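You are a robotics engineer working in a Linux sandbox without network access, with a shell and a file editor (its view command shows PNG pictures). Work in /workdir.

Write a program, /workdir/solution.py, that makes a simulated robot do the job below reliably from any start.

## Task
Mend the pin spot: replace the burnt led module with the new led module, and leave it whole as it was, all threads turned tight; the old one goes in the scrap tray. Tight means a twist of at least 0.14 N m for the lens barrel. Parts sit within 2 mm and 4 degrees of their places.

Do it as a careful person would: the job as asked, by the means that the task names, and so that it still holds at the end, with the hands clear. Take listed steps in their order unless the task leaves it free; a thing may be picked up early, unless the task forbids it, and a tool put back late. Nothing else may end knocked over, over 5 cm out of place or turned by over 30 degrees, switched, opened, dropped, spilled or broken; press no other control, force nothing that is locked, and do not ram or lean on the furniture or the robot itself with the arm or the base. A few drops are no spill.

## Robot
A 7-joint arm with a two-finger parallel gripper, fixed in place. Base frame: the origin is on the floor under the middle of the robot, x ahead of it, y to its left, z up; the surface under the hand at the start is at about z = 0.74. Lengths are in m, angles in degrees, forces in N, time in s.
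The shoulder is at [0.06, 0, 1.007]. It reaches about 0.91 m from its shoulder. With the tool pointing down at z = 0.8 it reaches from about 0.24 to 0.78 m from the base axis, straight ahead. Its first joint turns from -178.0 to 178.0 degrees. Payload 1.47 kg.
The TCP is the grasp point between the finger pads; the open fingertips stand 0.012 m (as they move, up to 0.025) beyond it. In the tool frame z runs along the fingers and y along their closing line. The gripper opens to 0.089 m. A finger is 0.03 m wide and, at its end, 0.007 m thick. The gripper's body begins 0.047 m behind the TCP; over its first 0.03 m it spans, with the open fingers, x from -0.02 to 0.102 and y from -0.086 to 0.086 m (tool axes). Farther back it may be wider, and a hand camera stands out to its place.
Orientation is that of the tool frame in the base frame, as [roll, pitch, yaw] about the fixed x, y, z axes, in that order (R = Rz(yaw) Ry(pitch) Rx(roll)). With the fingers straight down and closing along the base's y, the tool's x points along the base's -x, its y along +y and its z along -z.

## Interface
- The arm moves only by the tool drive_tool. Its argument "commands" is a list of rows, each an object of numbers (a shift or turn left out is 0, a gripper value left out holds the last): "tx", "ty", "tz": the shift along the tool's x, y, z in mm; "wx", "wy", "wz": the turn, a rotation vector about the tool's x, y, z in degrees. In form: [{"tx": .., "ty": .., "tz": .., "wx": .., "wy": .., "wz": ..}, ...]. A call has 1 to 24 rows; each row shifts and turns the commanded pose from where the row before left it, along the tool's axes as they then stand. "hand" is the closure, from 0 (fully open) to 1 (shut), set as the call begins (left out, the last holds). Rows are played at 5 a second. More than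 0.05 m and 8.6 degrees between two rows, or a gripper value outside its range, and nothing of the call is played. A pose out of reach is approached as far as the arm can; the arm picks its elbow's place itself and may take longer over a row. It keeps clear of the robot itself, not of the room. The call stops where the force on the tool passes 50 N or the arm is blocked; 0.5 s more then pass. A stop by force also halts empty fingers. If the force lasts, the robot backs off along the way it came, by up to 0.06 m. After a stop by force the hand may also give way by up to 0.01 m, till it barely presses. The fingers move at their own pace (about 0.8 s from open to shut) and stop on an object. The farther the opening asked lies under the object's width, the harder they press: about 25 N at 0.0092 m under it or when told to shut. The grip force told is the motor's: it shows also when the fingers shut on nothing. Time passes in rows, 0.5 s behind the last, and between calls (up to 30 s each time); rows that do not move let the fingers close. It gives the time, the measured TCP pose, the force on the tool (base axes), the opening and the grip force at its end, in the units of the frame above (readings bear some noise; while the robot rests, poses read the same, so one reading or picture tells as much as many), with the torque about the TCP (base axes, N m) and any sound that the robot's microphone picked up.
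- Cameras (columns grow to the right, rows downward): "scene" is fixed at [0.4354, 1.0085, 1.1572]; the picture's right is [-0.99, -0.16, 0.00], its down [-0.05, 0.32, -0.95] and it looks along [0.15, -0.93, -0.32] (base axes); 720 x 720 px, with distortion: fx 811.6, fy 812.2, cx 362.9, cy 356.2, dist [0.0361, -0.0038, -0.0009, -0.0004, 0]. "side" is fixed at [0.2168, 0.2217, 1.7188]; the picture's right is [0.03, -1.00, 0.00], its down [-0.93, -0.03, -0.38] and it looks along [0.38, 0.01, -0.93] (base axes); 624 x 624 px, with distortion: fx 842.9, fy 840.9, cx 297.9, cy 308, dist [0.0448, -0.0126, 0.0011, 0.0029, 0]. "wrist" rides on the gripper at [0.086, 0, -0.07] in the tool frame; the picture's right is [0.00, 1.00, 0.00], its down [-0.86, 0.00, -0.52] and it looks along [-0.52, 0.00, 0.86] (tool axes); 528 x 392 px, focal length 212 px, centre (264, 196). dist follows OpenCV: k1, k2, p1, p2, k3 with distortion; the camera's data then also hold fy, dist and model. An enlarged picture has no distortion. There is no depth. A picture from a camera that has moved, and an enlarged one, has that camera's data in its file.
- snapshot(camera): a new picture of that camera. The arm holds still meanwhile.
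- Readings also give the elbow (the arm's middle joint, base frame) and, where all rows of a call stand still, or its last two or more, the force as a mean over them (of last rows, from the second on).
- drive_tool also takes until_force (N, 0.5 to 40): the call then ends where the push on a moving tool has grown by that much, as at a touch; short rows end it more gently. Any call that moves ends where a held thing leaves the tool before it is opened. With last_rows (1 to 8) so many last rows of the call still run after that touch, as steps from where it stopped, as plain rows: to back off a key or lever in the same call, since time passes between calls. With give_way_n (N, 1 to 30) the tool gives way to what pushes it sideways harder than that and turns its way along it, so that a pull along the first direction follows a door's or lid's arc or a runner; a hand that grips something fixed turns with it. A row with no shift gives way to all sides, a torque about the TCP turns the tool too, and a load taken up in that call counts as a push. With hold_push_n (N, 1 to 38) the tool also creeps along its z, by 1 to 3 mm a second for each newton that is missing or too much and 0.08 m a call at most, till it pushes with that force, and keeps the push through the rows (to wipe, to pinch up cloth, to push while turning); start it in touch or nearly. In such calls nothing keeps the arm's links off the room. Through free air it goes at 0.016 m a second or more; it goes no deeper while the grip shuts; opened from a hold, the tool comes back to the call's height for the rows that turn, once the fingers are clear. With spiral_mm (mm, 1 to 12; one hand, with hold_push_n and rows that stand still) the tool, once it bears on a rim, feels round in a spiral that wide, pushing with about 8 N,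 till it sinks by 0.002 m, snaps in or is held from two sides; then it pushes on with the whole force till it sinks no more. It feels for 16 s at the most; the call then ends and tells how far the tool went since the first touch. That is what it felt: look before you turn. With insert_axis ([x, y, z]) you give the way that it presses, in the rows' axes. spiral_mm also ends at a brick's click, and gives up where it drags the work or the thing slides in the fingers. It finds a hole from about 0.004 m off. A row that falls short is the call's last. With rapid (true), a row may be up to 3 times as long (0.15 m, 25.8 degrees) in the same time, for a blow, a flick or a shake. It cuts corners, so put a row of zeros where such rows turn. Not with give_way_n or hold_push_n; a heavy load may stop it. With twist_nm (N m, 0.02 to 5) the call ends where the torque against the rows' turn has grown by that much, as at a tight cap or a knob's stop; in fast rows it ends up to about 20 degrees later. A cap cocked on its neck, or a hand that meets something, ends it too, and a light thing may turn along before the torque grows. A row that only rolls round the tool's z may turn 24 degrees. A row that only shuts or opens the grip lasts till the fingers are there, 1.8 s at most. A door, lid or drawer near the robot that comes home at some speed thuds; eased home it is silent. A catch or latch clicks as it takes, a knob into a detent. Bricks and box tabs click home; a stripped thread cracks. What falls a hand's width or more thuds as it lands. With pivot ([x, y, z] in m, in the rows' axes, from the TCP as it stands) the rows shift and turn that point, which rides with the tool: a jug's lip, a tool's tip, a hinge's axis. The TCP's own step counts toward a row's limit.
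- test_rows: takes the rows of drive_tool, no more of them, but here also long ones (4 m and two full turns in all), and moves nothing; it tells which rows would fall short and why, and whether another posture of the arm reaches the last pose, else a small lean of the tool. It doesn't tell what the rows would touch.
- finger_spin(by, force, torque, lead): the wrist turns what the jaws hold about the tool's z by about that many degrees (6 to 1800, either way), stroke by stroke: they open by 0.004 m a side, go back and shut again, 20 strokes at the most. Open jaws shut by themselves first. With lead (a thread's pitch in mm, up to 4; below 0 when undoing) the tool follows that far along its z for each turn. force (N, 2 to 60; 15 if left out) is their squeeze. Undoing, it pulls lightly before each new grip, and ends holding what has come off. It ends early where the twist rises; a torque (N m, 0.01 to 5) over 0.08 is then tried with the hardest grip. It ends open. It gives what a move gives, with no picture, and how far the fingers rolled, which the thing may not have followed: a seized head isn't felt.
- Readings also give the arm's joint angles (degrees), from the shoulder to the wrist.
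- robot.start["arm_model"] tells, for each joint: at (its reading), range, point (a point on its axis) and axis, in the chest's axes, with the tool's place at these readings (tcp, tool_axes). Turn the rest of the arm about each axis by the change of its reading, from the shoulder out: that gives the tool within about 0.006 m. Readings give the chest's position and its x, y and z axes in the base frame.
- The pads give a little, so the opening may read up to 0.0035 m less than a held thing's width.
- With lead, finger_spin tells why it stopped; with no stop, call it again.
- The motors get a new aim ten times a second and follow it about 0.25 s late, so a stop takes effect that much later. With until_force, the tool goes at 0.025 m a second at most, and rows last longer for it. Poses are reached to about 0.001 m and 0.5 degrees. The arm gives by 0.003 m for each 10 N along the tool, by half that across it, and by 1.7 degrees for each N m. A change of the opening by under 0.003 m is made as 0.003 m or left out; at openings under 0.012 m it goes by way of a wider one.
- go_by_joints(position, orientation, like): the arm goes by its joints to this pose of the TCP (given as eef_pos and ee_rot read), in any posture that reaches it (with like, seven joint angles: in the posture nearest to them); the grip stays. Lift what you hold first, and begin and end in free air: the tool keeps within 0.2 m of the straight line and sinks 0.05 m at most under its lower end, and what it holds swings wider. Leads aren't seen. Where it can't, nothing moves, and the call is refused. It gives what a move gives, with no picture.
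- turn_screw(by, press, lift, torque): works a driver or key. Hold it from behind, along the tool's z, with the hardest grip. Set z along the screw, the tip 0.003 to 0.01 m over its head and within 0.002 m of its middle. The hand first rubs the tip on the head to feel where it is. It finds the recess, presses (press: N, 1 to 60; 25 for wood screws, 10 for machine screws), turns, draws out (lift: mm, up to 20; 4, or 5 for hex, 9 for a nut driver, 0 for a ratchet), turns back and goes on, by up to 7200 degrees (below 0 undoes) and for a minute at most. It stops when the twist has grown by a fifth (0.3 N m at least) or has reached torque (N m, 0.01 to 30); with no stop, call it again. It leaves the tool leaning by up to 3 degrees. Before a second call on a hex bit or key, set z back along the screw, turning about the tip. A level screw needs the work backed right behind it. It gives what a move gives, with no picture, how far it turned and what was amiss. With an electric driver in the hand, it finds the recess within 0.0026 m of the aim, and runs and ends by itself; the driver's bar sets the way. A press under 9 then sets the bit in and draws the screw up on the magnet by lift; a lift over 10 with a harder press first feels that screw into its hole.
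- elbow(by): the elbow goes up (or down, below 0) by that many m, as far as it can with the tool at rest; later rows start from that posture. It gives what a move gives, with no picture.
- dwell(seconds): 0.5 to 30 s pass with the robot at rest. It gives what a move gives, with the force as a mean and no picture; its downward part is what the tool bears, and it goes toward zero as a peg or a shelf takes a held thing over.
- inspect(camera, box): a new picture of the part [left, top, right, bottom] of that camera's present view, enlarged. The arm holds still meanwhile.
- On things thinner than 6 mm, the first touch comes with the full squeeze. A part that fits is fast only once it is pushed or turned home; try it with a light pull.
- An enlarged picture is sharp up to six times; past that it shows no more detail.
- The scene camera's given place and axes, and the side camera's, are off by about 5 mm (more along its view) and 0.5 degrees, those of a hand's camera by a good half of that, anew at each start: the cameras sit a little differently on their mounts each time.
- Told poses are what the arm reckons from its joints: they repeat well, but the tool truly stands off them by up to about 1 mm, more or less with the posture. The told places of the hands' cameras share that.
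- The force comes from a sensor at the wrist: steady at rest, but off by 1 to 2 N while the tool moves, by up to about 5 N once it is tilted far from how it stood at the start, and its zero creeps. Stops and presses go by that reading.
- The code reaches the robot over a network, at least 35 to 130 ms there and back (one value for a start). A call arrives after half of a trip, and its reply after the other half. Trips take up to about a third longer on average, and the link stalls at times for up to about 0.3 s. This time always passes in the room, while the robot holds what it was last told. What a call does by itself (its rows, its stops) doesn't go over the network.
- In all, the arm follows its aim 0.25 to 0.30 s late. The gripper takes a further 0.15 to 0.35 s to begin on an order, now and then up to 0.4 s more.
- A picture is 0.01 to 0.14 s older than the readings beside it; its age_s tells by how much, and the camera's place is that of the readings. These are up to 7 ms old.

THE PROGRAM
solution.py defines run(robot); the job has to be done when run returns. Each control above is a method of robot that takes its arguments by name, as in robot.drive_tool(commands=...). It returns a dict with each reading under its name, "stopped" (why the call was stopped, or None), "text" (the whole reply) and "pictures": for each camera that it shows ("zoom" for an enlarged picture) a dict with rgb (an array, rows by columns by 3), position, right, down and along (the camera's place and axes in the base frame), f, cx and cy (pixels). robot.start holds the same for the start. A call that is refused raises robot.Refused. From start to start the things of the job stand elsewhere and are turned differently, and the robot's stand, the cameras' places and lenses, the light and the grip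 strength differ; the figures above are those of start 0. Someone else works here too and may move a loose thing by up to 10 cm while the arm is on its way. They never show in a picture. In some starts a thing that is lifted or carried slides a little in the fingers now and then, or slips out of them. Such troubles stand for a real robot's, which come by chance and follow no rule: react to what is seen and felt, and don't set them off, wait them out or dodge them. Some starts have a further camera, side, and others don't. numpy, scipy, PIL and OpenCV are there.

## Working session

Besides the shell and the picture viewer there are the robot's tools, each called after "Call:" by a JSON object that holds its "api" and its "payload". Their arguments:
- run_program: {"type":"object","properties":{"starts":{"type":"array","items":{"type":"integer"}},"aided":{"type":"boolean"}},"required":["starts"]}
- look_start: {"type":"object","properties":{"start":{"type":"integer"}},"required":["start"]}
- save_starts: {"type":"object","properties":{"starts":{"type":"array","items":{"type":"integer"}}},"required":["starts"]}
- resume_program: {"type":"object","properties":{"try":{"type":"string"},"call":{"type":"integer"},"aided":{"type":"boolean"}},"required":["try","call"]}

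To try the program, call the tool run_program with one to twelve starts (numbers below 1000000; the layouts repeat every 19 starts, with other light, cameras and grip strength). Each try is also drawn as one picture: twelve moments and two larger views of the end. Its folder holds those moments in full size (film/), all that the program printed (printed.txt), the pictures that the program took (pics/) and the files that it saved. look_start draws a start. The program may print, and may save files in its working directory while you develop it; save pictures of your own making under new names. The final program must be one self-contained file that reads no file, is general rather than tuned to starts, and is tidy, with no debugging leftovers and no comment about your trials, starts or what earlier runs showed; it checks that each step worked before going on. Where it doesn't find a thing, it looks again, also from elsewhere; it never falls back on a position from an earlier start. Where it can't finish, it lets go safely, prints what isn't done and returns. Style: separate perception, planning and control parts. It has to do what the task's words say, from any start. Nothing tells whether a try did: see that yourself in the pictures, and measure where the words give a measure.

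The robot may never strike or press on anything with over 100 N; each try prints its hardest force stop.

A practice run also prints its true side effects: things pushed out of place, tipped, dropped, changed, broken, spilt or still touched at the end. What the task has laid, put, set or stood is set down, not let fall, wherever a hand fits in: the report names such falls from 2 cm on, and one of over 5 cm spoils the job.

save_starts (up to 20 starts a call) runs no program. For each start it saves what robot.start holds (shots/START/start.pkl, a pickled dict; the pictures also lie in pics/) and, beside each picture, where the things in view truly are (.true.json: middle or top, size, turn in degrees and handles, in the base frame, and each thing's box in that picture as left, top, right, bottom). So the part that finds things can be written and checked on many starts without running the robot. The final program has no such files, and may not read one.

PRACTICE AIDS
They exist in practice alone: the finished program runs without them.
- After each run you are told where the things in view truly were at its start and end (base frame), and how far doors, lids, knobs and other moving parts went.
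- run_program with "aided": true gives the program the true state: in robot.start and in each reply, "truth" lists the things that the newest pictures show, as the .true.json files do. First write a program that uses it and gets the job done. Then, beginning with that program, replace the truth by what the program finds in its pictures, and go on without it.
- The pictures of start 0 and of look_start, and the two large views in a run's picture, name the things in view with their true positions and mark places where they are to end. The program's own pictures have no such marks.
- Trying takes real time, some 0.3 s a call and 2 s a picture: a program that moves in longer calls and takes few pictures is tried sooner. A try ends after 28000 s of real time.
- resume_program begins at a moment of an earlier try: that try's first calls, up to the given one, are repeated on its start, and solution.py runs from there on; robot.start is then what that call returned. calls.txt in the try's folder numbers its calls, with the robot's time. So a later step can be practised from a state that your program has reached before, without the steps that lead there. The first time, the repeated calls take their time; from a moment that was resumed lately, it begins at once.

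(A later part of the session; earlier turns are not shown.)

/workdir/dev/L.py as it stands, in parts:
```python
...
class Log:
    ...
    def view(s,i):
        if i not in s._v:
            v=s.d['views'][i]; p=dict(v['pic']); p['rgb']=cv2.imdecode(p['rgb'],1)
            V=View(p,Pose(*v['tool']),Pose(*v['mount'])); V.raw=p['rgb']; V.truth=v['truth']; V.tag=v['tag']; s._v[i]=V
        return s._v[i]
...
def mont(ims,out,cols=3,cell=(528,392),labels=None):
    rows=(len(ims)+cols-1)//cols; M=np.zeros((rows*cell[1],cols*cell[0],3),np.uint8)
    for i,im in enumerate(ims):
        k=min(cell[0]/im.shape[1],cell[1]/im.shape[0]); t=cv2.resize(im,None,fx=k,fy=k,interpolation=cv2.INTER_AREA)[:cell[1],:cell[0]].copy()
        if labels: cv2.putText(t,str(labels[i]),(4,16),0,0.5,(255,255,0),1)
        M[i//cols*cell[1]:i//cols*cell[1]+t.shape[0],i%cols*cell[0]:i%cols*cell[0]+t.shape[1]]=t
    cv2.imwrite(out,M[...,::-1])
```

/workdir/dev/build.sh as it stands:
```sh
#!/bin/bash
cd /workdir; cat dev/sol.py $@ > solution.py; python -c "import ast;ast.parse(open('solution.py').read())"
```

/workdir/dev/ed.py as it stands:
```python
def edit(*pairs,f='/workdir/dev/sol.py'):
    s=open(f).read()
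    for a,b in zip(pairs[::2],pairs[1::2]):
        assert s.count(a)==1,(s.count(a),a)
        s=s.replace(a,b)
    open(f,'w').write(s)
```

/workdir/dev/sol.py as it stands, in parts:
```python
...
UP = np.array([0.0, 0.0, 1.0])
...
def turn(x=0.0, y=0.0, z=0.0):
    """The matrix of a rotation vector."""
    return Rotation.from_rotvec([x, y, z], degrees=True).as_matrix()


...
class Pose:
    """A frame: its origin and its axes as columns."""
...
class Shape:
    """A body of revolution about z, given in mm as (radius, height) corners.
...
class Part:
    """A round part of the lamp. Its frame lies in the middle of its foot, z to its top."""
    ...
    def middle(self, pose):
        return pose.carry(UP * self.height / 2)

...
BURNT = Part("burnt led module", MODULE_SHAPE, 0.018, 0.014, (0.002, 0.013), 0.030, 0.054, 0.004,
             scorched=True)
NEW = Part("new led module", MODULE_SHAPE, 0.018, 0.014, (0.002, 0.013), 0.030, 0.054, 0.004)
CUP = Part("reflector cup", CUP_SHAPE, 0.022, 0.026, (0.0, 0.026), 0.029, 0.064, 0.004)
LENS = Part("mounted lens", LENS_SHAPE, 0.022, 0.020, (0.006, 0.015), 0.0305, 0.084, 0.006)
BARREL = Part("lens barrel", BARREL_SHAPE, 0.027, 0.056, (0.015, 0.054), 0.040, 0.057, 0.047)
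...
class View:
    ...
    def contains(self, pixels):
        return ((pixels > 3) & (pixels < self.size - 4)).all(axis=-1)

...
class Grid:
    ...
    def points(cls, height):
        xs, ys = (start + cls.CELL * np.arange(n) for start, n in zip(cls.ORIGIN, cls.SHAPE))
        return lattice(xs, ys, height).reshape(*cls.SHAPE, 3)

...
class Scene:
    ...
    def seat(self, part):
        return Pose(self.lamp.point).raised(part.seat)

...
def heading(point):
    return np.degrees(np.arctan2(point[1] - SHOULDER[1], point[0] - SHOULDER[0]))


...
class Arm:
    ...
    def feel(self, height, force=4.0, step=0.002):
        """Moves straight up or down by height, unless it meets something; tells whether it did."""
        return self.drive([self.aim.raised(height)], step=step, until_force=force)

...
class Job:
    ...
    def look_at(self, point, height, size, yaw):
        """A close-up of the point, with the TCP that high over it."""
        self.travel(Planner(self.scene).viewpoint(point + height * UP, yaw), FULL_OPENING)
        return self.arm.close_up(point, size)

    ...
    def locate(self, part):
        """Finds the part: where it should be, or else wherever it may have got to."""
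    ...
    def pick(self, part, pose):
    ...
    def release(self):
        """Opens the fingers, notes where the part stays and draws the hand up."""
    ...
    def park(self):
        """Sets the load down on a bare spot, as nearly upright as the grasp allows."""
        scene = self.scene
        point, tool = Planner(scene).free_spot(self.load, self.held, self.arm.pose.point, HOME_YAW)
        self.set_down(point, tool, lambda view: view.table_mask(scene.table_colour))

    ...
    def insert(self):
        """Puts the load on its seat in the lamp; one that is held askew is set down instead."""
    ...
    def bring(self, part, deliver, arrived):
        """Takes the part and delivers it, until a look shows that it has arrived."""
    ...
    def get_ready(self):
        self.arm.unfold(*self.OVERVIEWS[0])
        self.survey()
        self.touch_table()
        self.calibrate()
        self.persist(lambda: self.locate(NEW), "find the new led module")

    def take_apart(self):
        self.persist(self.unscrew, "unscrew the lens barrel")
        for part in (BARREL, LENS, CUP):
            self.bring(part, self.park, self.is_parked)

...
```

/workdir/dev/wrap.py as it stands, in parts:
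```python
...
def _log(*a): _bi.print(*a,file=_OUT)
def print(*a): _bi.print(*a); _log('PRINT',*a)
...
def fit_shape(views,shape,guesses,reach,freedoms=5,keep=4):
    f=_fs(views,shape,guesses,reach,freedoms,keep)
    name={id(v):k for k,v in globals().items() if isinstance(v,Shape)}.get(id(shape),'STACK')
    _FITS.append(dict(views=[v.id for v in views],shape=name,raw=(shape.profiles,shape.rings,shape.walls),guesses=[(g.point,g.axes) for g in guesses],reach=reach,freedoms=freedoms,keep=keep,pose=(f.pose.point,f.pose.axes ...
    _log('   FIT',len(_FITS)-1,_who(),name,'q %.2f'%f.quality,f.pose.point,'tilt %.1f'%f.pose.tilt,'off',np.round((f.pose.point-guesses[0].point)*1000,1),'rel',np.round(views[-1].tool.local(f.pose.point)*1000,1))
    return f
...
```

View /workdir/v/a.png

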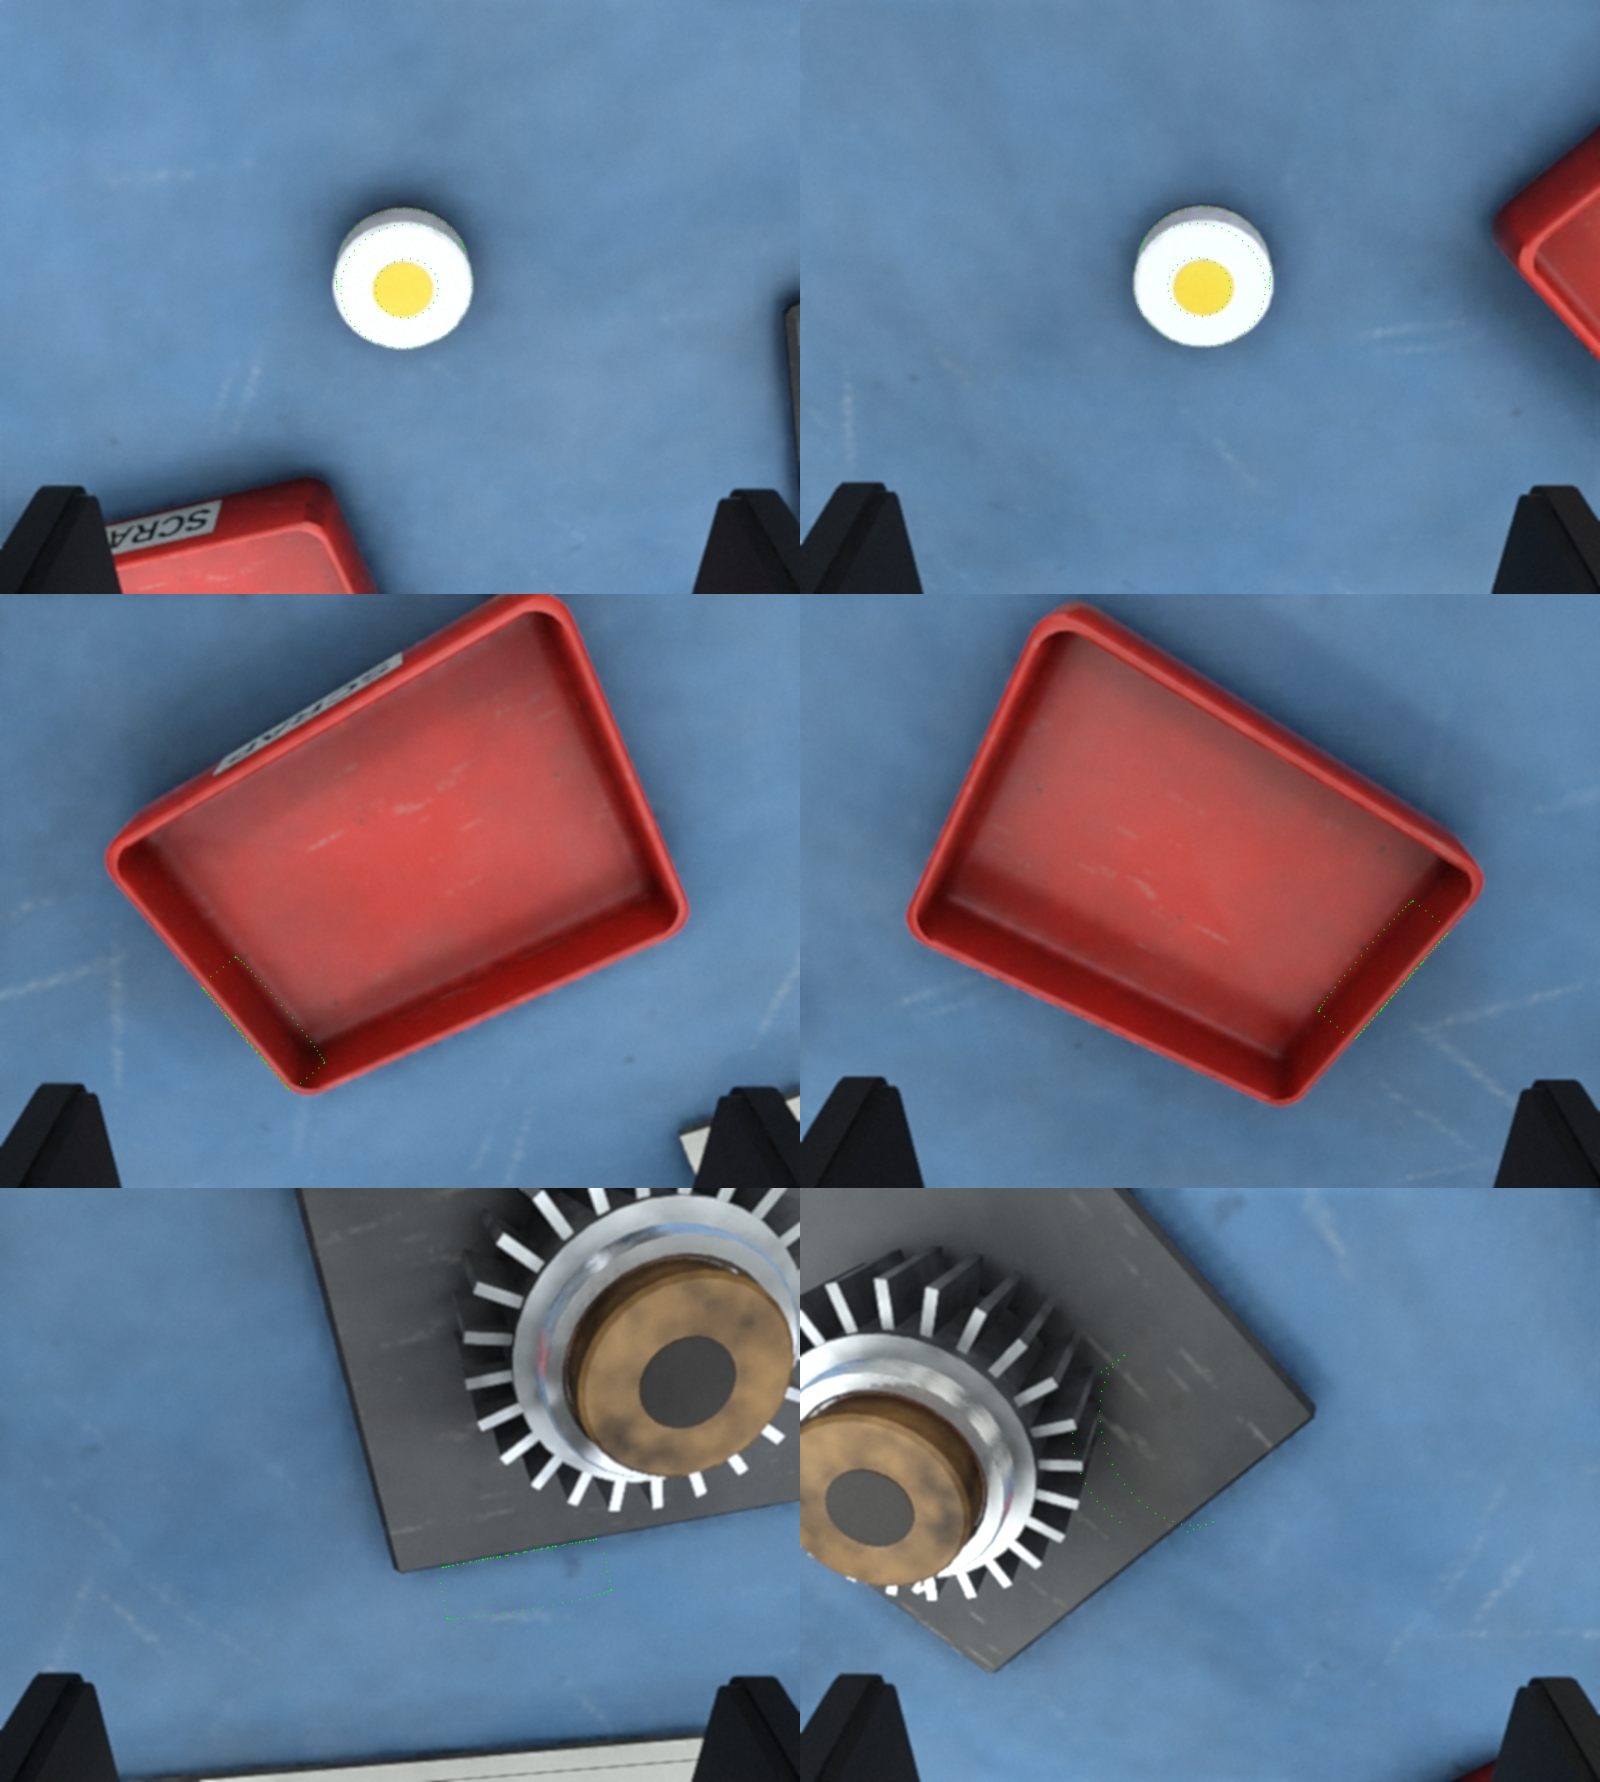

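```bash
cd /workdir/dev; cat > /tmp/e.py <<'EOF'
import sys; sys.path.insert(0,'/workdir/dev')
from ed import edit
edit('''        keep = self.contains(pixels)
        return points[keep], pixels[keep], (along[:, ::-1] * [-1, 1])[keep]''',
'''        spacing = 0.7 * gap * self.focal / np.linalg.norm(pose.point - self.camera.point)
        keep = np.unique(pixels // spacing @ [1, 1e4], return_index=True)[1]    # none twice over
        keep = keep[self.contains(pixels[keep])]
        return points[keep], pixels[keep], along[keep, ::-1] * [-1, 1]''')
EOF
python /tmp/e.py
cat > flip.py <<'EOF'

def _mirror(part):
    h=part.height*1000; s=part.shape
    sh=Shape([p*[1,-1]+[0,h+0.3] for p in s.profiles],s.rings*[1,-1]+[0,h],[(r,h-b,h-a) for r,a,b in s.walls])
    grip={0.014:0.028,0.026:0.029,0.020:0.028,0.056:0.040}[part.height]
    return Part('flipped '+part.name,sh,part.radius,part.height,(part.height-part.wall[1],part.height-part.wall[0]),grip,part.seat,part.entry,part.scorched)
def _main(robot):
    job=Job(robot); job.get_ready(); job.take_apart(); sc=job.scene
    job.bring(BURNT,job.park,job.is_parked)
    for spin in (150,90,30): job.look_at(sc.seat(NEW).point,0.06,0.1,heading(sc.lamp.point)+spin)
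    for part in (BARREL,NEW,LENS,CUP,BURNT):
        try:
            pose=job.locate(part); F=_mirror(part); pose=pose@Pose(part.height*UP,turn(y=180))
            del sc.parts[part]; sc.parts[F]=pose
            for stage in range(4):
                _log('STAGE',part.name,stage,pose.point,pose.axis)
                job.pick(F,pose); _log('HELD',job.held.point,job.held.axis); job.park(); pose=sc.parts[F]
                _log('LEFT',pose.point,pose.axis)
                m=F.middle(pose)
                views=[job.look_at(m,h,size,heading(m)+spin) for spin,h,size in ((150,0.08,0.12),(90,0.05,0.1),(10,0.08,0.12),(-70,0.05,0.1))]
                f=fit_shape(views,F.shape,[pose],0.03); pose=sc.parts[F]=f.pose
                if pose.tilt<10: break
        except (Setback,Failure) as e:
            _log('TROUBLE',e); print(e)
            if job.load: job.arm.feel(-0.2,force=3); job.release()
EOF
cd ..; dev/build.sh dev/wrap.py dev/flip.py
```

```text
(no output)
```

Call:
{"api": "run_program", "payload": {"starts": [6,2], "aided": true}}

```text
start 6: the program ran to its end; ended at 550 s after 297 calls; force stops 0; side effects: none; picture: runs/012_start6/film.png
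truly, at the start (base frame, m): new led module middle [0.533, 0.09, 0.747], turned -78.0 degrees; reflector cup middle [0.64, 0.25, 0.817], turned -90.0 degrees; mounted lens middle [0.64, 0.25, 0.834], turned -90.0 degrees; lens barrel middle [0.64, 0.25, 0.819], turned -90.0 degrees; burnt led module middle [0.64, 0.25, 0.801], turned -90.0 degrees; scrap top [0.632, -0.018, 0.744], turned -92.0 degrees; pin spot body middle [0.64, 0.25, 0.769], turned -90.0 degrees; scrap tray middle [0.632, -0.018, 0.752], turned -92.0 degrees
truly, at the end (base frame, m): new led module middle [0.491, -0.3, 0.758], turned -104.0 degrees; reflector cup middle [0.46, 0.15, 0.753], turned -93.0 degrees; mounted lens middle [0.565, 0.389, 0.75], turned -88.0 degrees; lens barrel middle [0.536, -0.181, 0.768], turned 58.0 degrees; burnt led module middle [0.445, 0.045, 0.747], turned -87.0 degrees; scrap top [0.632, -0.018, 0.744], turned -92.0 degrees; scrap tray middle [0.632, -0.018, 0.752], turned -92.0 degrees; pin spot body middle [0.64, 0.25, 0.769], turned -90.0 degrees
the arm was stopped on its way
there is no room to set the flipped mounted lens down
there is no room to set the flipped reflector cup down
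there is no room to set the flipped burnt led module down

start 2: the program ran to its end; ended at 707 s after 380 calls; force stops 0; side effects: none; picture: runs/012_start2/film.png
truly, at the start (base frame, m): new led module middle [0.508, -0.077, 0.747], turned 150.0 degrees; reflector cup middle [0.64, 0.15, 0.817], turned -90.0 degrees; mounted lens middle [0.64, 0.15, 0.834], turned -90.0 degrees; lens barrel middle [0.64, 0.15, 0.819], turned -90.0 degrees; burnt led module middle [0.64, 0.15, 0.801], turned -90.0 degrees; scrap top [0.639, -0.045, 0.744], turned -93.0 degrees; pin spot body middle [0.64, 0.15, 0.769], turned -90.0 degrees; scrap tray middle [0.639, -0.045, 0.752], turned -93.0 degrees; pin spot leaflet middle [0.858, 0.253, 0.873], turned -80.0 degrees
truly, at the end (base frame, m): new led module middle [0.49, -0.316, 0.758], turned 74.0 degrees; reflector cup middle [0.521, 0.271, 0.753], turned -94.0 degrees; mounted lens middle [0.4, -0.405, 0.762], turned -120.0 degrees; lens barrel middle [0.534, -0.194, 0.768], turned -28.0 degrees; burnt led module middle [0.52, 0.03, 0.747], turned -91.0 degrees; scrap top [0.639, -0.045, 0.744], turned -93.0 degrees; scrap tray middle [0.639, -0.045, 0.752], turned -93.0 degrees; pin spot body middle [0.64, 0.15, 0.769], turned -90.0 degrees; pin spot leaflet middle [0.858, 0.253, 0.873], turned -80.0 degrees
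the arm was stopped on its way
there is no room to set the flipped reflector cup down
there is no room to set the flipped burnt led module down
```

```bash
cd /workdir; awk '/STAGE/{p=1} p' runs/012_start6/trace.txt | cut -c1-260 | head -120
```

```text
STAGE lens barrel 0 [0.4904 0.2552 0.7956] [ 0.0019  0.0023 -1.    ]
146 travel<pick 19 {'hand': 0.21} 243.3 [0.4846, 0.2505, 0.8225] [-180.0, -65.0, 40.7] F [0.0, -1.1, -1.9] Tz 0.17 w 0.07 0.0   J [27.1, 10.7, -1.0, 147.9, 161.0, 44.6, -172.3]
147 pick 10 {'until_force': 5} 245.9 [0.4849, 0.2507, 0.7755] [-180.0, -65.1, 40.7] F [0.3, -1.2, -1.8] Tz 0.21 w 0.07 0.1   J [30.4, 20.3, -4.8, 146.6, 162.3, 52.9, -173.9]
148 pick 1 {'hand': 0.62} 247.4 [0.4846, 0.2506, 0.7754] [-180.0, -65.1, 40.7] F [-0.1, -1.2, -2.0] Tz 0.2 w 0.0536 27.5   J [30.4, 20.3, -4.8, 146.6, 162.3, 52.9, -173.9]
149 pick 4 {'until_force': 6} 248.8 [0.4844, 0.2504, 0.7867] [-180.0, -65.0, 40.7] F [0.1, -1.0, -2.6] Tz 0.17 w 0.0536 27.7   J [30.6, 17.9, -4.8, 147.1, 161.9, 51.0, -173.4]
      TRUE lens barrel [0.49, 0.255, 0.779] foot 0.751 yaw -52.0 tilt 0
HELD [ 0.0214  0.0002 -0.0018] [-0.9058 -0.0005  0.4237]
150 travel<set_down<park 20  253.6 [0.5429, -0.1796, 0.7848] [179.9, 25.1, -0.8] F [0.9, -0.7, 0.0] Tz -0.04 w 0.0536 28.1   J [5.5, 44.8, -29.9, 88.3, 12.4, 75.9, -26.1]
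      TRUE lens barrel [0.535, -0.179, 0.778] foot 0.749 yaw -91.0 tilt 90
   FIT 20 look_at_load<set_down<park STACK q 0.66 [ 0.5637 -0.1798  0.7779] tilt 90.0 off [0.6 0.3 0.6] rel [21.7 -0.1 -2.6]
152 travel<set_down<park 3  255.0 [0.5423, -0.1806, 0.782] [179.9, 25.0, -0.8] F [0.2, -0.6, 0.1] Tz -0.02 w 0.0536 27.9   J [5.3, 44.9, -29.8, 88.5, 12.4, 75.4, -26.1]
      TRUE lens barrel [0.535, -0.18, 0.775] foot 0.746 yaw -91.0 tilt 90
153 set_down<park 9 {'until_force': 3} 257.0 [0.5422, -0.1805, 0.7739] [179.9, 25.0, -0.8] F [0.5, -0.8, 1.2] Tz -0.03 w 0.0536 28.2 stopped in row 7: the force on the tool changed by as much as was aske  J [5.1, 45.6, -29.4, 88.7, 12.6, 74.5, -26.1]
      TRUE lens barrel [0.535, -0.18, 0.767] foot 0.739 yaw -91.0 tilt 90
154 release<set_down<park 1 {'hand': 0.27} 258.2 [0.5422, -0.1805, 0.7739] [179.9, 25.0, -0.8] F [0.5, -0.7, 1.1] Tz -0.03 w 0.0648 0.1   J [5.1, 45.6, -29.4, 88.7, 12.6, 74.5, -26.1]
      TRUE lens barrel [0.535, -0.178, 0.767] foot 0.737 yaw -91.0 tilt 90
155 release<set_down<park 5  259.9 [0.5431, -0.1808, 0.8286] [179.9, 24.9, -0.8] F [0.6, -0.7, 1.2] Tz -0.04 w 0.0648 0.1   J [5.5, 40.8, -30.5, 86.9, 10.4, 80.6, -25.7]
LEFT [ 0.563  -0.1807  0.7671] [-0.9998  0.0178 -0.0014]
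156 travel<look_at 24 {'hand': 0.0} 265.3 [0.5356, -0.1793, 0.8451] [-179.8, 3.0, 114.4] F [0.3, -0.4, 0.5] Tz -0.01 w 0.0888 0.1   J [-8.1, 15.4, -12.2, 119.9, 1.4, 43.1, -135.3]
157 travel<look_at 4 {'hand': 0.0} 266.7 [0.5348, -0.1799, 0.8465] [-179.9, 0.2, 129.5] F [0.3, -0.5, 0.4] Tz 0.0 w 0.0888 0.1   J [-11.7, 16.1, -9.4, 117.9, 3.4, 46.2, -152.6]
159 travel<look_at 13 {'hand': 0.0} 270.1 [0.5348, -0.18, 0.8166] [-179.7, -0.1, 79.3] F [0.2, -0.5, 0.5] Tz 0.0 w 0.0888 0.0   J [-3.5, 20.2, -18.1, 118.6, 9.2, 42.8, -106.6]
161 travel<look_at 22 {'hand': 0.0} 275.2 [0.535, -0.1799, 0.8472] [-180.0, 0.0, -10.5] F [0.4, -0.4, 0.2] Tz -0.01 w 0.0888 0.1   J [11.4, 18.9, -34.0, 117.5, 14.3, 47.5, -20.4]
163 travel<look_at 19 {'hand': 0.0} 279.8 [0.5349, -0.1797, 0.816] [-179.9, 0.2, -90.8] F [0.2, -0.5, 0.3] Tz -0.01 w 0.0888 0.0   J [20.9, 26.1, -44.1, 118.1, 25.7, 45.5, 52.0]
   FIT 21  STACK q 0.78 [ 0.5627 -0.1787  0.7669] tilt 90.0 off [-0.2  2.  -0.1] rel [ -1.2 -27.7  49.1]
STAGE lens barrel 1 [ 0.5627 -0.1787  0.7669] [-0.9998  0.0214 -0.0006]
165 travel<pick 20 {'hand': 0.21} 284.8 [0.531, -0.1778, 0.8214] [-179.9, -64.8, -1.2] F [0.5, -1.0, -1.9] Tz 0.14 w 0.07 0.1   J [3.1, 51.0, -42.1, 142.0, -33.8, -84.5, 26.0]
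166 pick 11 {'until_force': 5} 287.7 [0.5311, -0.1776, 0.7688] [-179.9, -64.8, -1.2] F [0.3, -1.0, -2.0] Tz 0.14 w 0.07 0.1   J [-0.1, 61.2, -36.4, 136.7, -27.8, -88.6, 24.5]
167 pick 1 {'hand': 0.62} 289.1 [0.5311, -0.1775, 0.7688] [-179.9, -64.8, -1.2] F [0.1, -0.7, -1.9] Tz 0.15 w 0.0532 27.8   J [-0.1, 61.2, -36.4, 136.7, -27.8, -88.5, 24.5]
168 pick 4 {'until_force': 6} 290.5 [0.5313, -0.1777, 0.7804] [-179.9, -64.8, -1.2] F [0.4, -1.1, -3.0] Tz 0.16 w 0.0532 28.0   J [0.6, 58.9, -37.5, 138.1, -29.1, -87.8, 24.7]
      TRUE lens barrel [0.535, -0.178, 0.779] foot 0.748 yaw -91.0 tilt 90
HELD [0.0118 0.0006 0.0294] [-0.4263 -0.002  -0.9046]
169 travel<set_down<park 24  296.0 [0.5325, -0.1788, 0.7901] [-179.9, 4.1, 106.7] F [0.5, -0.4, -0.5] Tz -0.01 w 0.0532 28.1   J [14.0, 61.5, -62.2, 84.4, -124.8, -64.9, 17.1]
      TRUE lens barrel [0.533, -0.179, 0.786] foot 0.749 yaw 25.0 tilt 159
170 travel<set_down<park 9  298.4 [0.5333, -0.1785, 0.7806] [-179.9, 25.1, 139.5] F [0.4, -0.5, -1.1] Tz -0.01 w 0.0532 28.5   J [20.9, 38.1, -52.2, 114.0, -125.3, -24.5, -25.3]
      TRUE lens barrel [0.535, -0.18, 0.777] foot 0.749 yaw 58.0 tilt 180
   FIT 22 look_at_load<set_down<park STACK q 0.68 [ 0.5339 -0.1787  0.7494] tilt 3.0 off [-1.1  0.6  0.5] rel [12.7  0.3 28.5]
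172 travel<set_down<park 3  299.8 [0.5332, -0.1786, 0.7787] [-179.8, 28.0, 139.5] F [0.4, -0.6, -1.3] Tz 0.0 w 0.0532 27.7   J [20.0, 34.8, -49.4, 117.6, -124.2, -18.2, -27.9]
      TRUE lens barrel [0.535, -0.18, 0.775] foot 0.746 yaw 58.0 tilt 177
173 set_down<park 9 {'until_force': 3} 301.5 [0.5337, -0.1792, 0.7722] [-179.8, 27.9, 139.5] F [0.6, -0.5, -0.2] Tz -0.02 w 0.0532 27.8 stopped in row 6: the force on the tool changed by as much as was aske  J [18.4, 35.0, -47.5, 117.6, -123.4, -17.2, -28.9]
      TRUE lens barrel [0.536, -0.18, 0.769] foot 0.74 yaw 58.0 tilt 178
174 release<set_down<park 1 {'hand': 0.27} 302.7 [0.5338, -0.1791, 0.7721] [-179.3, 28.1, 139.7] F [0.5, -0.5, -0.4] Tz -0.03 w 0.0644 0.0   J [19.4, 35.4, -48.4, 117.6, -123.6, -17.2, -28.3]
      TRUE lens barrel [0.536, -0.181, 0.768] foot 0.74 yaw 58.0 tilt 180
175 release<set_down<park 6  304.6 [0.5331, -0.178, 0.833] [-179.3, 28.1, 139.8] F [0.6, -0.7, -0.6] Tz -0.02 w 0.0644 0.2   J [31.4, 35.5, -63.7, 114.6, -129.6, -27.7, -20.6]
LEFT [ 0.5354 -0.1804  0.7411] [-0.0032 -0.0072  1.    ]
176 travel<look_at 8 {'hand': 0.0} 306.8 [0.5348, -0.1794, 0.8487] [-179.8, 0.1, 129.0] F [0.3, -0.5, 0.1] Tz -0.01 w 0.0883 0.0   J [9.5, 58.0, -61.3, 76.3, -129.6, -74.2, -1.7]
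178 travel<look_at 13 {'hand': 0.0} 310.2 [0.5353, -0.1793, 0.8191] [-179.9, 0.3, 69.1] F [0.3, -0.7, 0.0] Tz 0.0 w 0.0883 0.1   J [12.5, 65.6, -69.2, 78.9, -119.1, -76.2, 52.7]
180 travel<look_at 17 {'hand': 0.0} 314.3 [0.535, -0.18, 0.8489] [179.8, 0.0, -11.0] F [0.3, -0.5, 0.2] Tz -0.01 w 0.0883 0.1   J [13.7, 66.8, -75.7, 77.8, -116.0, -81.9, 131.7]
182 travel<look_at 17 {'hand': 0.0} 317.3 [0.5338, -0.1797, 0.8298] [-179.7, -0.1, -61.0] F [0.3, -0.4, 0.1] Tz 0.0 w 0.0883 0.0  ['out of reach, approached as far as the arm can: row 11 (row 11: joint 6, 7 at its end (1 is at the shoulder); short by 0.002 m a
TROUBLE the arm was stopped on its way
PRINT the arm was stopped on its way
183 travel<look_at<check 24 {'hand': 0.0} 322.7 [0.5334, -0.0177, 0.8115] [-179.9, 0.0, 54.1] F [0.4, -0.5, 0.2] Tz 0.01 w 0.0883 0.0   J [36.5, 60.9, -69.2, 92.0, -120.3, -71.0, 81.1]
184 travel<look_at<check 17 {'hand': 0.0} 326.8 [0.5326, 0.0904, 0.799] [180.0, -0.1, 130.8] F [0.3, -0.4, 0.1] Tz 0.0 w 0.0883 0.2   J [42.0, 54.1, -54.4, 88.1, -132.3, -63.2, 25.6]
   FIT 23 check<locate MODULE_SHAPE q 0.86 [0.5325 0.0902 0.7408] tilt 0.2 off [ 0.3  0.  -0. ] rel [-0.2 -0.2 58.2]
STAGE new led module 0 [0.5325 0.0902 0.7548] [ 0.002   0.0036 -1.    ]
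186 travel<pick 21 {'hand': 0.42} 332.0 [0.5212, 0.0795, 0.7836] [-180.0, -65.3, 40.9] F [0.1, -1.2, -1.7] Tz 0.19 w 0.0517 0.0   J [5.9, 50.8, -21.0, 139.6, -51.1, -83.1, 4.1]
187 pick 4 {'until_force': 5} 333.4 [0.5211, 0.08, 0.7669] [-180.0, -65.3, 41.0] F [0.0, -1.2, -1.9] Tz 0.18 w 0.0517 0.0   J [1.9, 53.2, -16.8, 138.2, -50.8, -82.1, 0.8]
188 pick 1 {'hand': 0.82} 334.9 [0.5212, 0.0798, 0.767] [-179.0, -65.1, 40.1] F [0.2, -1.4, -1.9] Tz 0.19 w 0.0356 27.6   J [1.9, 53.0, -16.9, 138.2, -51.1, -81.7, 1.4]
189 pick 4 {'until_force': 6} 336.3 [0.5212, 0.0799, 0.7783] [-178.9, -65.0, 40.1] F [0.3, -1.4, -2.3] Tz 0.24 w 0.0356 27.8   J [2.1, 50.6, -17.5, 139.4, -52.0, -80.8, 2.2]
      TRUE new led module [0.533, 0.09, 0.758] foot 0.751 yaw -78.0 tilt 0
HELD [-0.0047 -0.0003  0.0191] [-0.9054  0.006   0.4245]
190 travel<set_down<park 24  342.8 [0.511, -0.2618, 0.8326] [-179.9, 15.0, -8.3] F [0.5, -0.4, 0.1] Tz 0.0 w 0.0356 28.1   J [-70.7, 43.4, 54.8, 96.1, -38.2, 76.9, 4.3]
      TRUE new led module [0.494, -0.259, 0.814] foot 0.789 yaw -103.0 tilt 80
191 travel<set_down<park 4  344.2 [0.5098, -0.306, 0.812] [-179.9, 25.3, -14.5] F [0.5, -0.9, 0.4] Tz -0.03 w 0.0356 27.7   J [-60.2, 54.3, 45.9, 75.0, -37.8, 91.9, 3.1]
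      TRUE new led module [0.49, -0.301, 0.797] foot 0.772 yaw -104.0 tilt 90
   FIT 24 look_at_load<set_down<park STACK q 0.77 [ 0.4964 -0.3024  0.7968] tilt 88.0 off [-1.5  0.2  0.1] rel [-6.  -0.1 19.6]
193 travel<set_down<park 5  346.1 [0.5101, -0.3054, 0.8064] [-180.0, 23.4, -14.1] F [0.3, -0.6, 0.5] Tz 0.0 w 0.0356 28.1   J [-62.1, 53.6, 47.0, 78.3, -38.7, 88.7, 3.6]
      TRUE new led module [0.491, -0.301, 0.791] foot 0.766 yaw -105.0 tilt 88
194 set_down<park 21 {'until_force': 3} 350.3 [0.5105, -0.3054, 0.7739] [-180.0, 23.4, -14.0] F [0.2, -1.0, 1.3] Tz -0.03 w 0.0356 27.7 stopped in row 18: the force on the tool changed by as much as was ask  J [-61.1, 56.1, 45.0, 78.8, -39.8, 85.5, 4.1]
      TRUE new led module [0.492, -0.301, 0.758] foot 0.733 yaw -105.0 tilt 89
195 release<set_down<park 1 {'hand': 0.47} 351.6 [0.5105, -0.3053, 0.7739] [-180.0, 23.4, -14.0] F [0.2, -0.9, 0.9] Tz -0.02 w 0.0463 0.0   J [-61.1, 56.1, 45.0, 78.8, -39.8, 85.5, 4.1]
      TRUE new led module [0.492, -0.3, 0.758] foot 0.733 yaw -104.0 tilt 90
196 release<set_down<park 4  353.0 [0.5111, -0.3054, 0.8133] [-180.0, 23.4, -14.0] F [0.5, -0.7, 0.8] Tz -0.02 w 0.0463 0.0   J [-61.2, 52.6, 45.9, 77.8, -37.4, 89.0, 2.9]
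LEFT [ 0.4976 -0.302   0.7583] [-0.969   0.2471  0.0022]
197 travel<look_at 24 {'hand': 0.0} 358.4 [0.4932, -0.3002, 0.8351] [179.8, 3.0, 100.2] F [0.3, -0.5, 0.4] Tz 0.0 w 0.0888 0.0   J [-96.2, 48.4, 73.8, 112.0, -56.5, 63.1, -98.0]
198 travel<look_at 4 {'hand': 0.0} 359.8 [0.4908, -0.3004, 0.8384] [179.9, 0.2, 114.9] F [0.2, -0.5, 0.4] Tz 0.0 w 0.0888 0.1   J [-97.0, 51.1, 75.6, 110.1, -55.4, 66.5, -114.2]
200 travel<look_at 13 {'hand': 0.0} 363.2 [0.4904, -0.3006, 0.8086] [179.9, 0.1, 55.2] F [0.3, -0.6, 0.3] Tz 0.0 w 0.0888 0.1   J [-91.6, 45.3, 65.2, 111.8, -50.1, 57.4, -57.4]
202 travel<look_at 19 {'hand': 0.0} 367.8 [0.4904, -0.3, 0.8396] [179.9, 0.1, -25.1] F [0.5, -0.6, 0.4] Tz 0.0 w 0.0888 0.0   J [-84.7, 32.0, 55.6, 112.3, -33.3, 53.3, 12.9]
204 travel<look_at 17 {'hand': 0.0} 372.0 [0.4908, -0.2998, 0.8091] [-180.0, -0.2, -105.0] F [0.3, -0.6, 0.3] Tz 0.0 w 0.0888 0.0   J [-71.5, 28.7, 39.4, 114.2, -25.4, 45.7, 87.6]
   FIT 25  STACK q 0.89 [ 0.4988 -0.3016  0.7585] tilt 90.1 off [1.2 0.5 0.2] rel [-0.5 -8.2 50.6]
STAGE new led module 1 [ 0.4988 -0.3016  0.7585] [-0.9716  0.2368 -0.0023]
206 travel<pick 21 {'hand': 0.42} 377.2 [0.4918, -0.2999, 0.8049] [179.7, -0.1, -14.1] F [0.3, -0.4, 0.4] Tz 0.0 w 0.0519 0.0   J [-83.6, 36.9, 54.1, 112.9, -39.4, 50.4, 5.8]
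207 pick 7 {'until_force': 5} 379.2 [0.4916, -0.2998, 0.7702] [179.8, -0.1, -13.7] F [0.4, -0.6, 0.3] Tz 0.0 w 0.0519 0.0   J [-81.7, 41.0, 51.1, 113.0, -44.1, 47.6, 8.1]
208 pick 1 {'hand': 0.82} 380.4 [0.4919, -0.2999, 0.7704] [179.8, -0.1, -13.7] F [0.5, -0.5, 0.1] Tz 0.0 w 0.0351 28.3   J [-81.6, 41.0, 51.1, 112.9, -44.0, 47.6, 8.1]
209 pick 4 {'until_force': 6} 381.8 [0.4922, -0.2997, 0.7822] [179.8, -0.1, -13.7] F [0.3, -0.6, -0.2] Tz 0.0 w 0.0351 28.0   J [-82.4, 39.7, 52.3, 112.9, -42.6, 48.7, 7.3]
      TRUE new led module [0.493, -0.3, 0.77] foot 0.745 yaw -104.0 tilt 90
HELD [ 0.007  -0.0001  0.012 ] [-1.      0.      0.0006]
210 travel<approach<set_down 3  383.1 [0.4363, -0.2858, 0.7845] [-179.9, 0.0, -14.9] F [0.5, -0.7, -0.1] Tz 0.0 w 0.0351 27.8   J [-93.3, 32.3, 57.1, 125.4, -40.5, 43.4, 6.1]
      TRUE new led module [0.437, -0.286, 0.772] foot 0.747 yaw -105.0 tilt 90
212 travel<set_down<park 4  384.6 [0.4907, -0.3004, 0.779] [-179.9, 0.0, -14.9] F [0.4, -0.6, -0.2] Tz 0.0 w 0.0351 27.7   J [-82.1, 39.6, 51.5, 113.1, -41.9, 48.0, 7.9]
      TRUE new led module [0.491, -0.3, 0.767] foot 0.742 yaw -105.0 tilt 90
   FIT 26 look_at_load<set_down<park STACK q 0.89 [ 0.4973 -0.3021  0.7666] tilt 90.2 off [-0.2  0.  -0.4] rel [ 6.8 -0.  12.4]
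214 travel<set_down<park 3  386.1 [0.4902, -0.3001, 0.7786] [-180.0, 0.3, -14.9] F [0.5, -0.7, -0.2] Tz 0.0 w 0.0351 27.7   J [-81.6, 39.6, 51.1, 112.9, -41.8, 48.4, 7.8]
      TRUE new led module [0.49, -0.3, 0.766] foot 0.741 yaw -105.0 tilt 90
215 set_down<park 9 {'until_force': 3} 388.0 [0.49, -0.3006, 0.77] [-179.9, 0.3, -14.9] F [0.4, -0.5, 0.6] Tz 0.0 w 0.0351 28.3 stopped in row 7: the force on the tool changed by as much as was aske  J [-81.8, 41.1, 51.2, 112.7, -43.6, 48.1, 8.8]
      TRUE new led module [0.49, -0.3, 0.758] foot 0.733 yaw -105.0 tilt 90
216 release<set_down<park 1 {'hand': 0.47} 389.2 [0.49, -0.3005, 0.77] [-179.9, 0.3, -14.9] F [0.3, -0.4, 0.1] Tz 0.0 w 0.0468 0.1   J [-81.8, 41.1, 51.2, 112.8, -43.6, 48.1, 8.8]
217 release<set_down<park 4  390.6 [0.4902, -0.3001, 0.8089] [-180.0, 0.3, -14.9] F [0.5, -0.5, -0.1] Tz 0.0 w 0.0468 0.2   J [-84.3, 36.8, 54.9, 112.7, -38.9, 51.5, 6.1]
LEFT [ 0.4965 -0.3023  0.7576] [-0.9658  0.2594  0.0015]
218 travel<look_at 24 {'hand': 0.0} 396.1 [0.4903, -0.2999, 0.8342] [179.7, 0.1, 100.0] F [0.6, -0.6, 0.1] Tz 0.0 w 0.0883 0.0   J [-96.7, 50.2, 74.3, 110.6, -54.6, 64.9, -99.8]
219 travel<look_at 4 {'hand': 0.0} 397.5 [0.4898, -0.3003, 0.8374] [179.7, 0.1, 115.2] F [0.6, -0.5, 0.0] Tz 0.01 w 0.0883 0.0   J [-97.4, 51.7, 76.0, 110.4, -55.9, 66.5, -114.4]
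221 travel<look_at 15 {'hand': 0.0} 401.2 [0.4895, -0.3004, 0.8076] [180.0, 0.1, 55.1] F [0.5, -0.5, 0.2] Tz 0.01 w 0.0883 0.0   J [-91.7, 45.5, 65.3, 111.8, -50.3, 57.6, -57.2]
223 travel<look_at 19 {'hand': 0.0} 405.8 [0.4903, -0.2997, 0.8386] [180.0, 0.0, -24.9] F [0.5, -0.5, 0.0] Tz 0.0 w 0.0883 0.1   J [-85.9, 33.0, 57.0, 112.4, -34.5, 53.6, 13.5]
225 travel<look_at 19 {'hand': 0.0} 410.4 [0.4904, -0.2999, 0.8081] [-179.9, 0.0, -105.0] F [0.4, -0.5, 0.0] Tz 0.0 w 0.0883 0.0   J [-71.5, 28.7, 39.3, 114.3, -25.2, 45.5, 87.4]
   FIT 27  STACK q 0.89 [ 0.4967 -0.302   0.7578] tilt 90.3 off [0.2 0.3 0.2] rel [ 0.4 -6.6 50.3]
STAGE new led module 2 [ 0.4967 -0.302   0.7578] [-0.9658  0.2591 -0.0047]
227 travel<pick 19 {'hand': 0.42} 415.1 [0.4897, -0.3002, 0.8046] [179.9, -0.1, -15.0] F [0.3, -0.5, 0.0] Tz 0.01 w 0.0517 0.0   J [-84.7, 37.3, 55.1, 113.2, -40.0, 50.7, 6.9]
228 pick 7 {'until_force': 5} 417.1 [0.4898, -0.3003, 0.7703] [179.9, -0.1, -15.1] F [0.3, -0.5, 0.1] Tz 0.0 w 0.0517 0.0   J [-81.6, 40.6, 50.7, 113.3, -43.4, 47.2, 8.9]
229 pick 1 {'hand': 0.82} 418.6 [0.4897, -0.3004, 0.7702] [179.9, -0.1, -15.1] F [0.3, -0.6, 0.1] Tz 0.0 w 0.0351 28.1   J [-81.6, 40.6, 50.7, 113.3, -43.4, 47.1, 8.9]
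230 pick 4 {'until_force': 6} 420.0 [0.49, -0.3, 0.7817] [179.9, -0.1, -15.1] F [0.3, -0.6, -0.2] Tz 0.0 w 0.0351 28.2   J [-83.1, 39.9, 52.8, 113.3, -42.9, 48.6, 8.7]
      TRUE new led module [0.49, -0.3, 0.769] foot 0.744 yaw -105.0 tilt 90
HELD [ 0.0072 -0.0003  0.0124] [-1.      0.0015  0.003 ]
231 travel<approach<set_down 4  421.4 [0.4366, -0.2859, 0.7847] [179.8, 0.2, -15.1] F [0.4, -0.5, -0.4] Tz 0.0 w 0.0351 27.9   J [-92.5, 31.8, 56.5, 125.3, -40.3, 43.5, 6.3]
      TRUE new led module [0.437, -0.286, 0.772] foot 0.747 yaw -105.0 tilt 90
233 travel<set_down<park 4  423.0 [0.4902, -0.3001, 0.7797] [179.7, 0.2, -15.0] F [0.2, -0.6, -0.4] Tz 0.0 w 0.0351 27.9   J [-82.4, 39.9, 52.1, 113.0, -42.8, 48.7, 8.7]
      TRUE new led module [0.49, -0.3, 0.767] foot 0.742 yaw -105.0 tilt 90
   FIT 28 look_at_load<set_down<park STACK q 0.86 [ 0.4965 -0.3018  0.7673] tilt 89.9 off [-0.7 -0.1  0. ] rel [ 6.5 -0.  12.4]
235 travel<set_down<park 3  424.4 [0.4903, -0.3002, 0.7783] [-179.8, 0.1, -14.3] F [0.3, -0.5, -0.3] Tz 0.0 w 0.0351 28.2   J [-82.5, 40.2, 52.0, 112.9, -42.6, 48.5, 7.6]
      TRUE new led module [0.49, -0.3, 0.766] foot 0.741 yaw -104.0 tilt 90
236 set_down<park 9 {'until_force': 3} 426.3 [0.4904, -0.2998, 0.7702] [-179.8, 0.1, -14.3] F [0.1, -0.5, 0.6] Tz 0.01 w 0.0351 27.6 stopped in row 7: the force on the tool changed by as much as was aske  J [-81.6, 40.9, 50.9, 112.9, -43.3, 47.7, 8.1]
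      TRUE new led module [0.49, -0.3, 0.758] foot 0.733 yaw -104.0 tilt 90
```

```bash
cd /workdir; awk '/STAGE/{p=1} p' runs/012_start2/trace.txt | grep -E "STAGE|LEFT|HELD|TROUBLE|out of reach|FIT" | cut -c1-200; cat > /tmp/a.py <<'EOF'
import sys; sys.path.insert(0,'/workdir/dev')
from L import *
l=Log('012_start2')
ids=[i for i,v in enumerate(l.d['views']) if v['tag']=='look_at']
print(ids)
ids=[ids[k] for k in (0,1,2,3,4,5,7,8,10,11,12,13,14,26,27,28,29) if k<len(ids)]
mont([l.view(i).raw for i in ids],'/workdir/v/a.png',4,(450,334),ids)
EOF
python /tmp/a.py
```

```text
STAGE lens barrel 0 [0.4903 0.1503 0.7954] [-0.0023 -0.0012 -1.    ]
HELD [ 0.0218 -0.0003 -0.0019] [-0.9036  0.0005  0.4283]
   FIT 20 look_at_load<set_down<park STACK q 0.71 [ 0.5631 -0.1978  0.7767] tilt 90.1 off [ 0.3 -0.4 -0.2] rel [22.2  0.1 -1.9]
LEFT [ 0.5635 -0.1968  0.7665] [-0.9992  0.0404  0.002 ]
   FIT 21  STACK q 0.82 [ 0.5632 -0.1976  0.7666] tilt 90.0 off [-0.3 -0.8  0.1] rel [  1.2 -28.1  50.2]
STAGE lens barrel 1 [ 0.5632 -0.1976  0.7666] [-0.9993  0.0379 -0.0007]
HELD [ 0.0121 -0.0005  0.0294] [-0.4264  0.0025 -0.9045]
   FIT 22 look_at_load<set_down<park STACK q 0.76 [ 0.5355 -0.1961  0.7492] tilt 1.9 off [ 0.8 -0.6 -0.5] rel [11.4 -0.4 30.2]
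LEFT [ 0.5342 -0.1948  0.7396] [0.001  0.0002 1.    ]
188 travel<look_at 17 {'hand': 0.0} 325.4 [0.5323, -0.1948, 0.8292] [-179.9, -0.3, -61.9] F [-0.3, 0.1, 0.1] Tz -0.01 w 0.0888 0.1  ['out of reach, approached as far as the arm can: row 11 (row 11: jo
TROUBLE the arm was stopped on its way
   FIT 23 check<locate MODULE_SHAPE q 0.91 [ 0.5081 -0.0767  0.7399] tilt 0.2 off [0.  0.1 0.3] rel [ 0.1 -0.9 58.4]
STAGE new led module 0 [ 0.5082 -0.0767  0.7539] [-0.0038  0.     -1.    ]
HELD [-0.0046 -0.0002  0.0191] [-0.9078  0.0001  0.4194]
   FIT 24 look_at_load<set_down<park STACK q 0.88 [ 0.495  -0.3169  0.7672] tilt 89.6 off [-1.1  0.1 -0. ] rel [-5.6 -0.  19.6]
LEFT [ 0.4964 -0.3169  0.7576] [-0.9605  0.2783  0.0028]
   FIT 25  STACK q 0.94 [ 0.4978 -0.316   0.7577] tilt 90.0 off [1.4 0.9 0.1] rel [-1.7 -8.1 49.7]
STAGE new led module 1 [ 0.4978 -0.316   0.7577] [-0.96    0.2801 -0.0004]
HELD [0.0071 0.0003 0.0116] [-1.      0.0005 -0.0013]
   FIT 26 look_at_load<set_down<park STACK q 0.91 [ 0.4962 -0.3161  0.7666] tilt 90.1 off [-0.3  0.4 -0.4] rel [ 6.6  0.  12. ]
LEFT [ 0.4975 -0.3167  0.7572] [-0.9607  0.2776 -0.0036]
   FIT 27  STACK q 0.91 [ 0.4978 -0.3164  0.7575] tilt 89.8 off [0.3 0.3 0.3] rel [-0.5 -7.4 49.1]
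STAGE new led module 2 [ 0.4978 -0.3164  0.7575] [-0.9615  0.2748  0.0037]
HELD [0.0071 0.0001 0.0125] [-1.     -0.0009 -0.0037]
   FIT 28 look_at_load<set_down<park STACK q 0.92 [ 0.4958 -0.3173  0.7672] tilt 90.2 off [-0.3  0.1 -0.2] rel [ 6.8  0.1 12.7]
LEFT [ 0.4968 -0.3166  0.7573] [-0.96    0.2801 -0.0006]
   FIT 29  STACK q 0.92 [ 0.4972 -0.3164  0.7575] tilt 90.1 off [0.4 0.2 0.2] rel [-0.4 -7.1 50. ]
STAGE new led module 3 [ 0.4972 -0.3164  0.7575] [-0.9586  0.2846 -0.0009]
HELD [ 0.0072 -0.0003  0.012 ] [-1.      0.0029 -0.0026]
   FIT 30 look_at_load<set_down<park STACK q 0.93 [ 0.4958 -0.3172  0.7661] tilt 90.1 off [-0.3 -0.2 -0.3] rel [ 6.9 -0.  12.3]
LEFT [ 0.497  -0.3171  0.7573] [-0.9612  0.2759  0.002 ]
   FIT 31  STACK q 0.93 [ 0.4969 -0.3174  0.7575] tilt 89.9 off [-0.1 -0.3  0.2] rel [ 0.  -7.1 49.5]
   FIT 32 check<locate LENS_SHAPE q 0.90 [0.6251 0.3    0.7392] tilt 0.1 off [-0.2  0.1  0.2] rel [-0.1  0.1 63.7]
STAGE mounted lens 0 [0.6252 0.3001 0.7592] [-0.0002 -0.0021 -1.    ]
HELD [-0.0007 -0.0007  0.0118] [-0.9056  0.0002  0.424 ]
   FIT 33 look_at_load<set_down<park STACK q 0.82 [ 0.4081 -0.4111  0.7714] tilt 89.5 off [ 0.5 -0.9  0.1] rel [ 0.1 -0.1 11.3]
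LEFT [ 0.4082 -0.4102  0.7618] [-0.8642  0.5032 -0.0021]
   FIT 34  STACK q 0.86 [ 0.4087 -0.4098  0.7617] tilt 89.9 off [ 0.6  0.4 -0.1] rel [ -0.4 -10.   50.4]
STAGE mounted lens 1 [ 0.4087 -0.4098  0.7617] [-0.8676  0.4972  0.0013]
HELD [0.01   0.0001 0.0113] [-1.      0.0014 -0.0013]
   FIT 35 look_at_load<set_down<park STACK q 0.88 [ 0.408  -0.4097  0.7706] tilt 90.3 off [-0.2  0.3 -0.3] rel [ 9.7  0.  11.6]
LEFT [ 0.409  -0.4098  0.7614] [-0.8673  0.4978 -0.0034]
   FIT 36  STACK q 0.81 [ 0.4092 -0.4097  0.7617] tilt 89.9 off [0.3 0.1 0.3] rel [-1.3 -9.4 50. ]
STAGE mounted lens 2 [ 0.4092 -0.4097  0.7617] [-0.8686  0.4955  0.0025]
HELD [ 0.0098 -0.0008  0.0113] [-1.      0.0052 -0.0042]
   FIT 37 look_at_load<set_down<park STACK q 0.89 [ 0.408  -0.4116  0.7709] tilt 90.7 off [-0.8 -0.5 -0.4] rel [ 9.4  0.  11.7]
LEFT [ 0.4086 -0.4105  0.7612] [-0.8665  0.4991  0.0003]
   FIT 38  STACK q 0.87 [ 0.4088 -0.4104  0.7615] tilt 89.9 off [0.2 0.1 0.3] rel [-0.1 -9.9 50.2]
STAGE mounted lens 3 [ 0.4088 -0.4104  0.7615] [-0.8665  0.4992  0.0015]
HELD [0.0102 0.0002 0.0115] [-1.     -0.0008 -0.0032]
   FIT 39 look_at_load<set_down<park STACK q 0.87 [ 0.4089 -0.4099  0.7716] tilt 90.3 off [-0.1  0.3 -0.1] rel [ 9.9  0.1 11.6]
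LEFT [ 0.4086 -0.4104  0.7612] [-0.8659  0.5003  0.0039]
   FIT 40  STACK q 0.88 [ 0.4088 -0.4101  0.7616] tilt 90.0 off [0.3 0.3 0.3] rel [ -0.1 -10.1  50. ]
   FIT 41 check<locate CUP_SHAPE q 0.95 [0.52   0.2703 0.7392] tilt 0.3 off [-0.3  0.1 -0.4] rel [ 0.7 -1.8 70.7]
STAGE reflector cup 0 [0.5201 0.2703 0.7652] [-0.0046  0.0008 -1.    ]
HELD [ 0.0073 -0.0003  0.0137] [-0.9055 -0.0014  0.4243]
TROUBLE there is no room to set the flipped reflector cup down
   FIT 42 check<locate MODULE_SHAPE q 0.84 [0.5195 0.0304 0.7396] tilt 0.1 off [-0.1  0.1  0.2] rel [ 0.1 -0.1 58.3]
STAGE burnt led module 0 [0.5195 0.0304 0.7536] [ 0.0013 -0.0005 -1.    ]
HELD [-0.0046 -0.0001  0.0197] [-0.9067  0.0018  0.4218]
TROUBLE there is no room to set the flipped burnt led module down
[33, 34, 35, 38, 39, 40, 41, 43, 44, 45, 48, 49, 50, 51, 54, 55, 56, 57, 60, 61, 62, 63, 66, 67, 68, 69, 72, 73, 74, 75, 78, 79, 80, 81, 84, 85, 86, 87, 90, 91, 92, 93]
```

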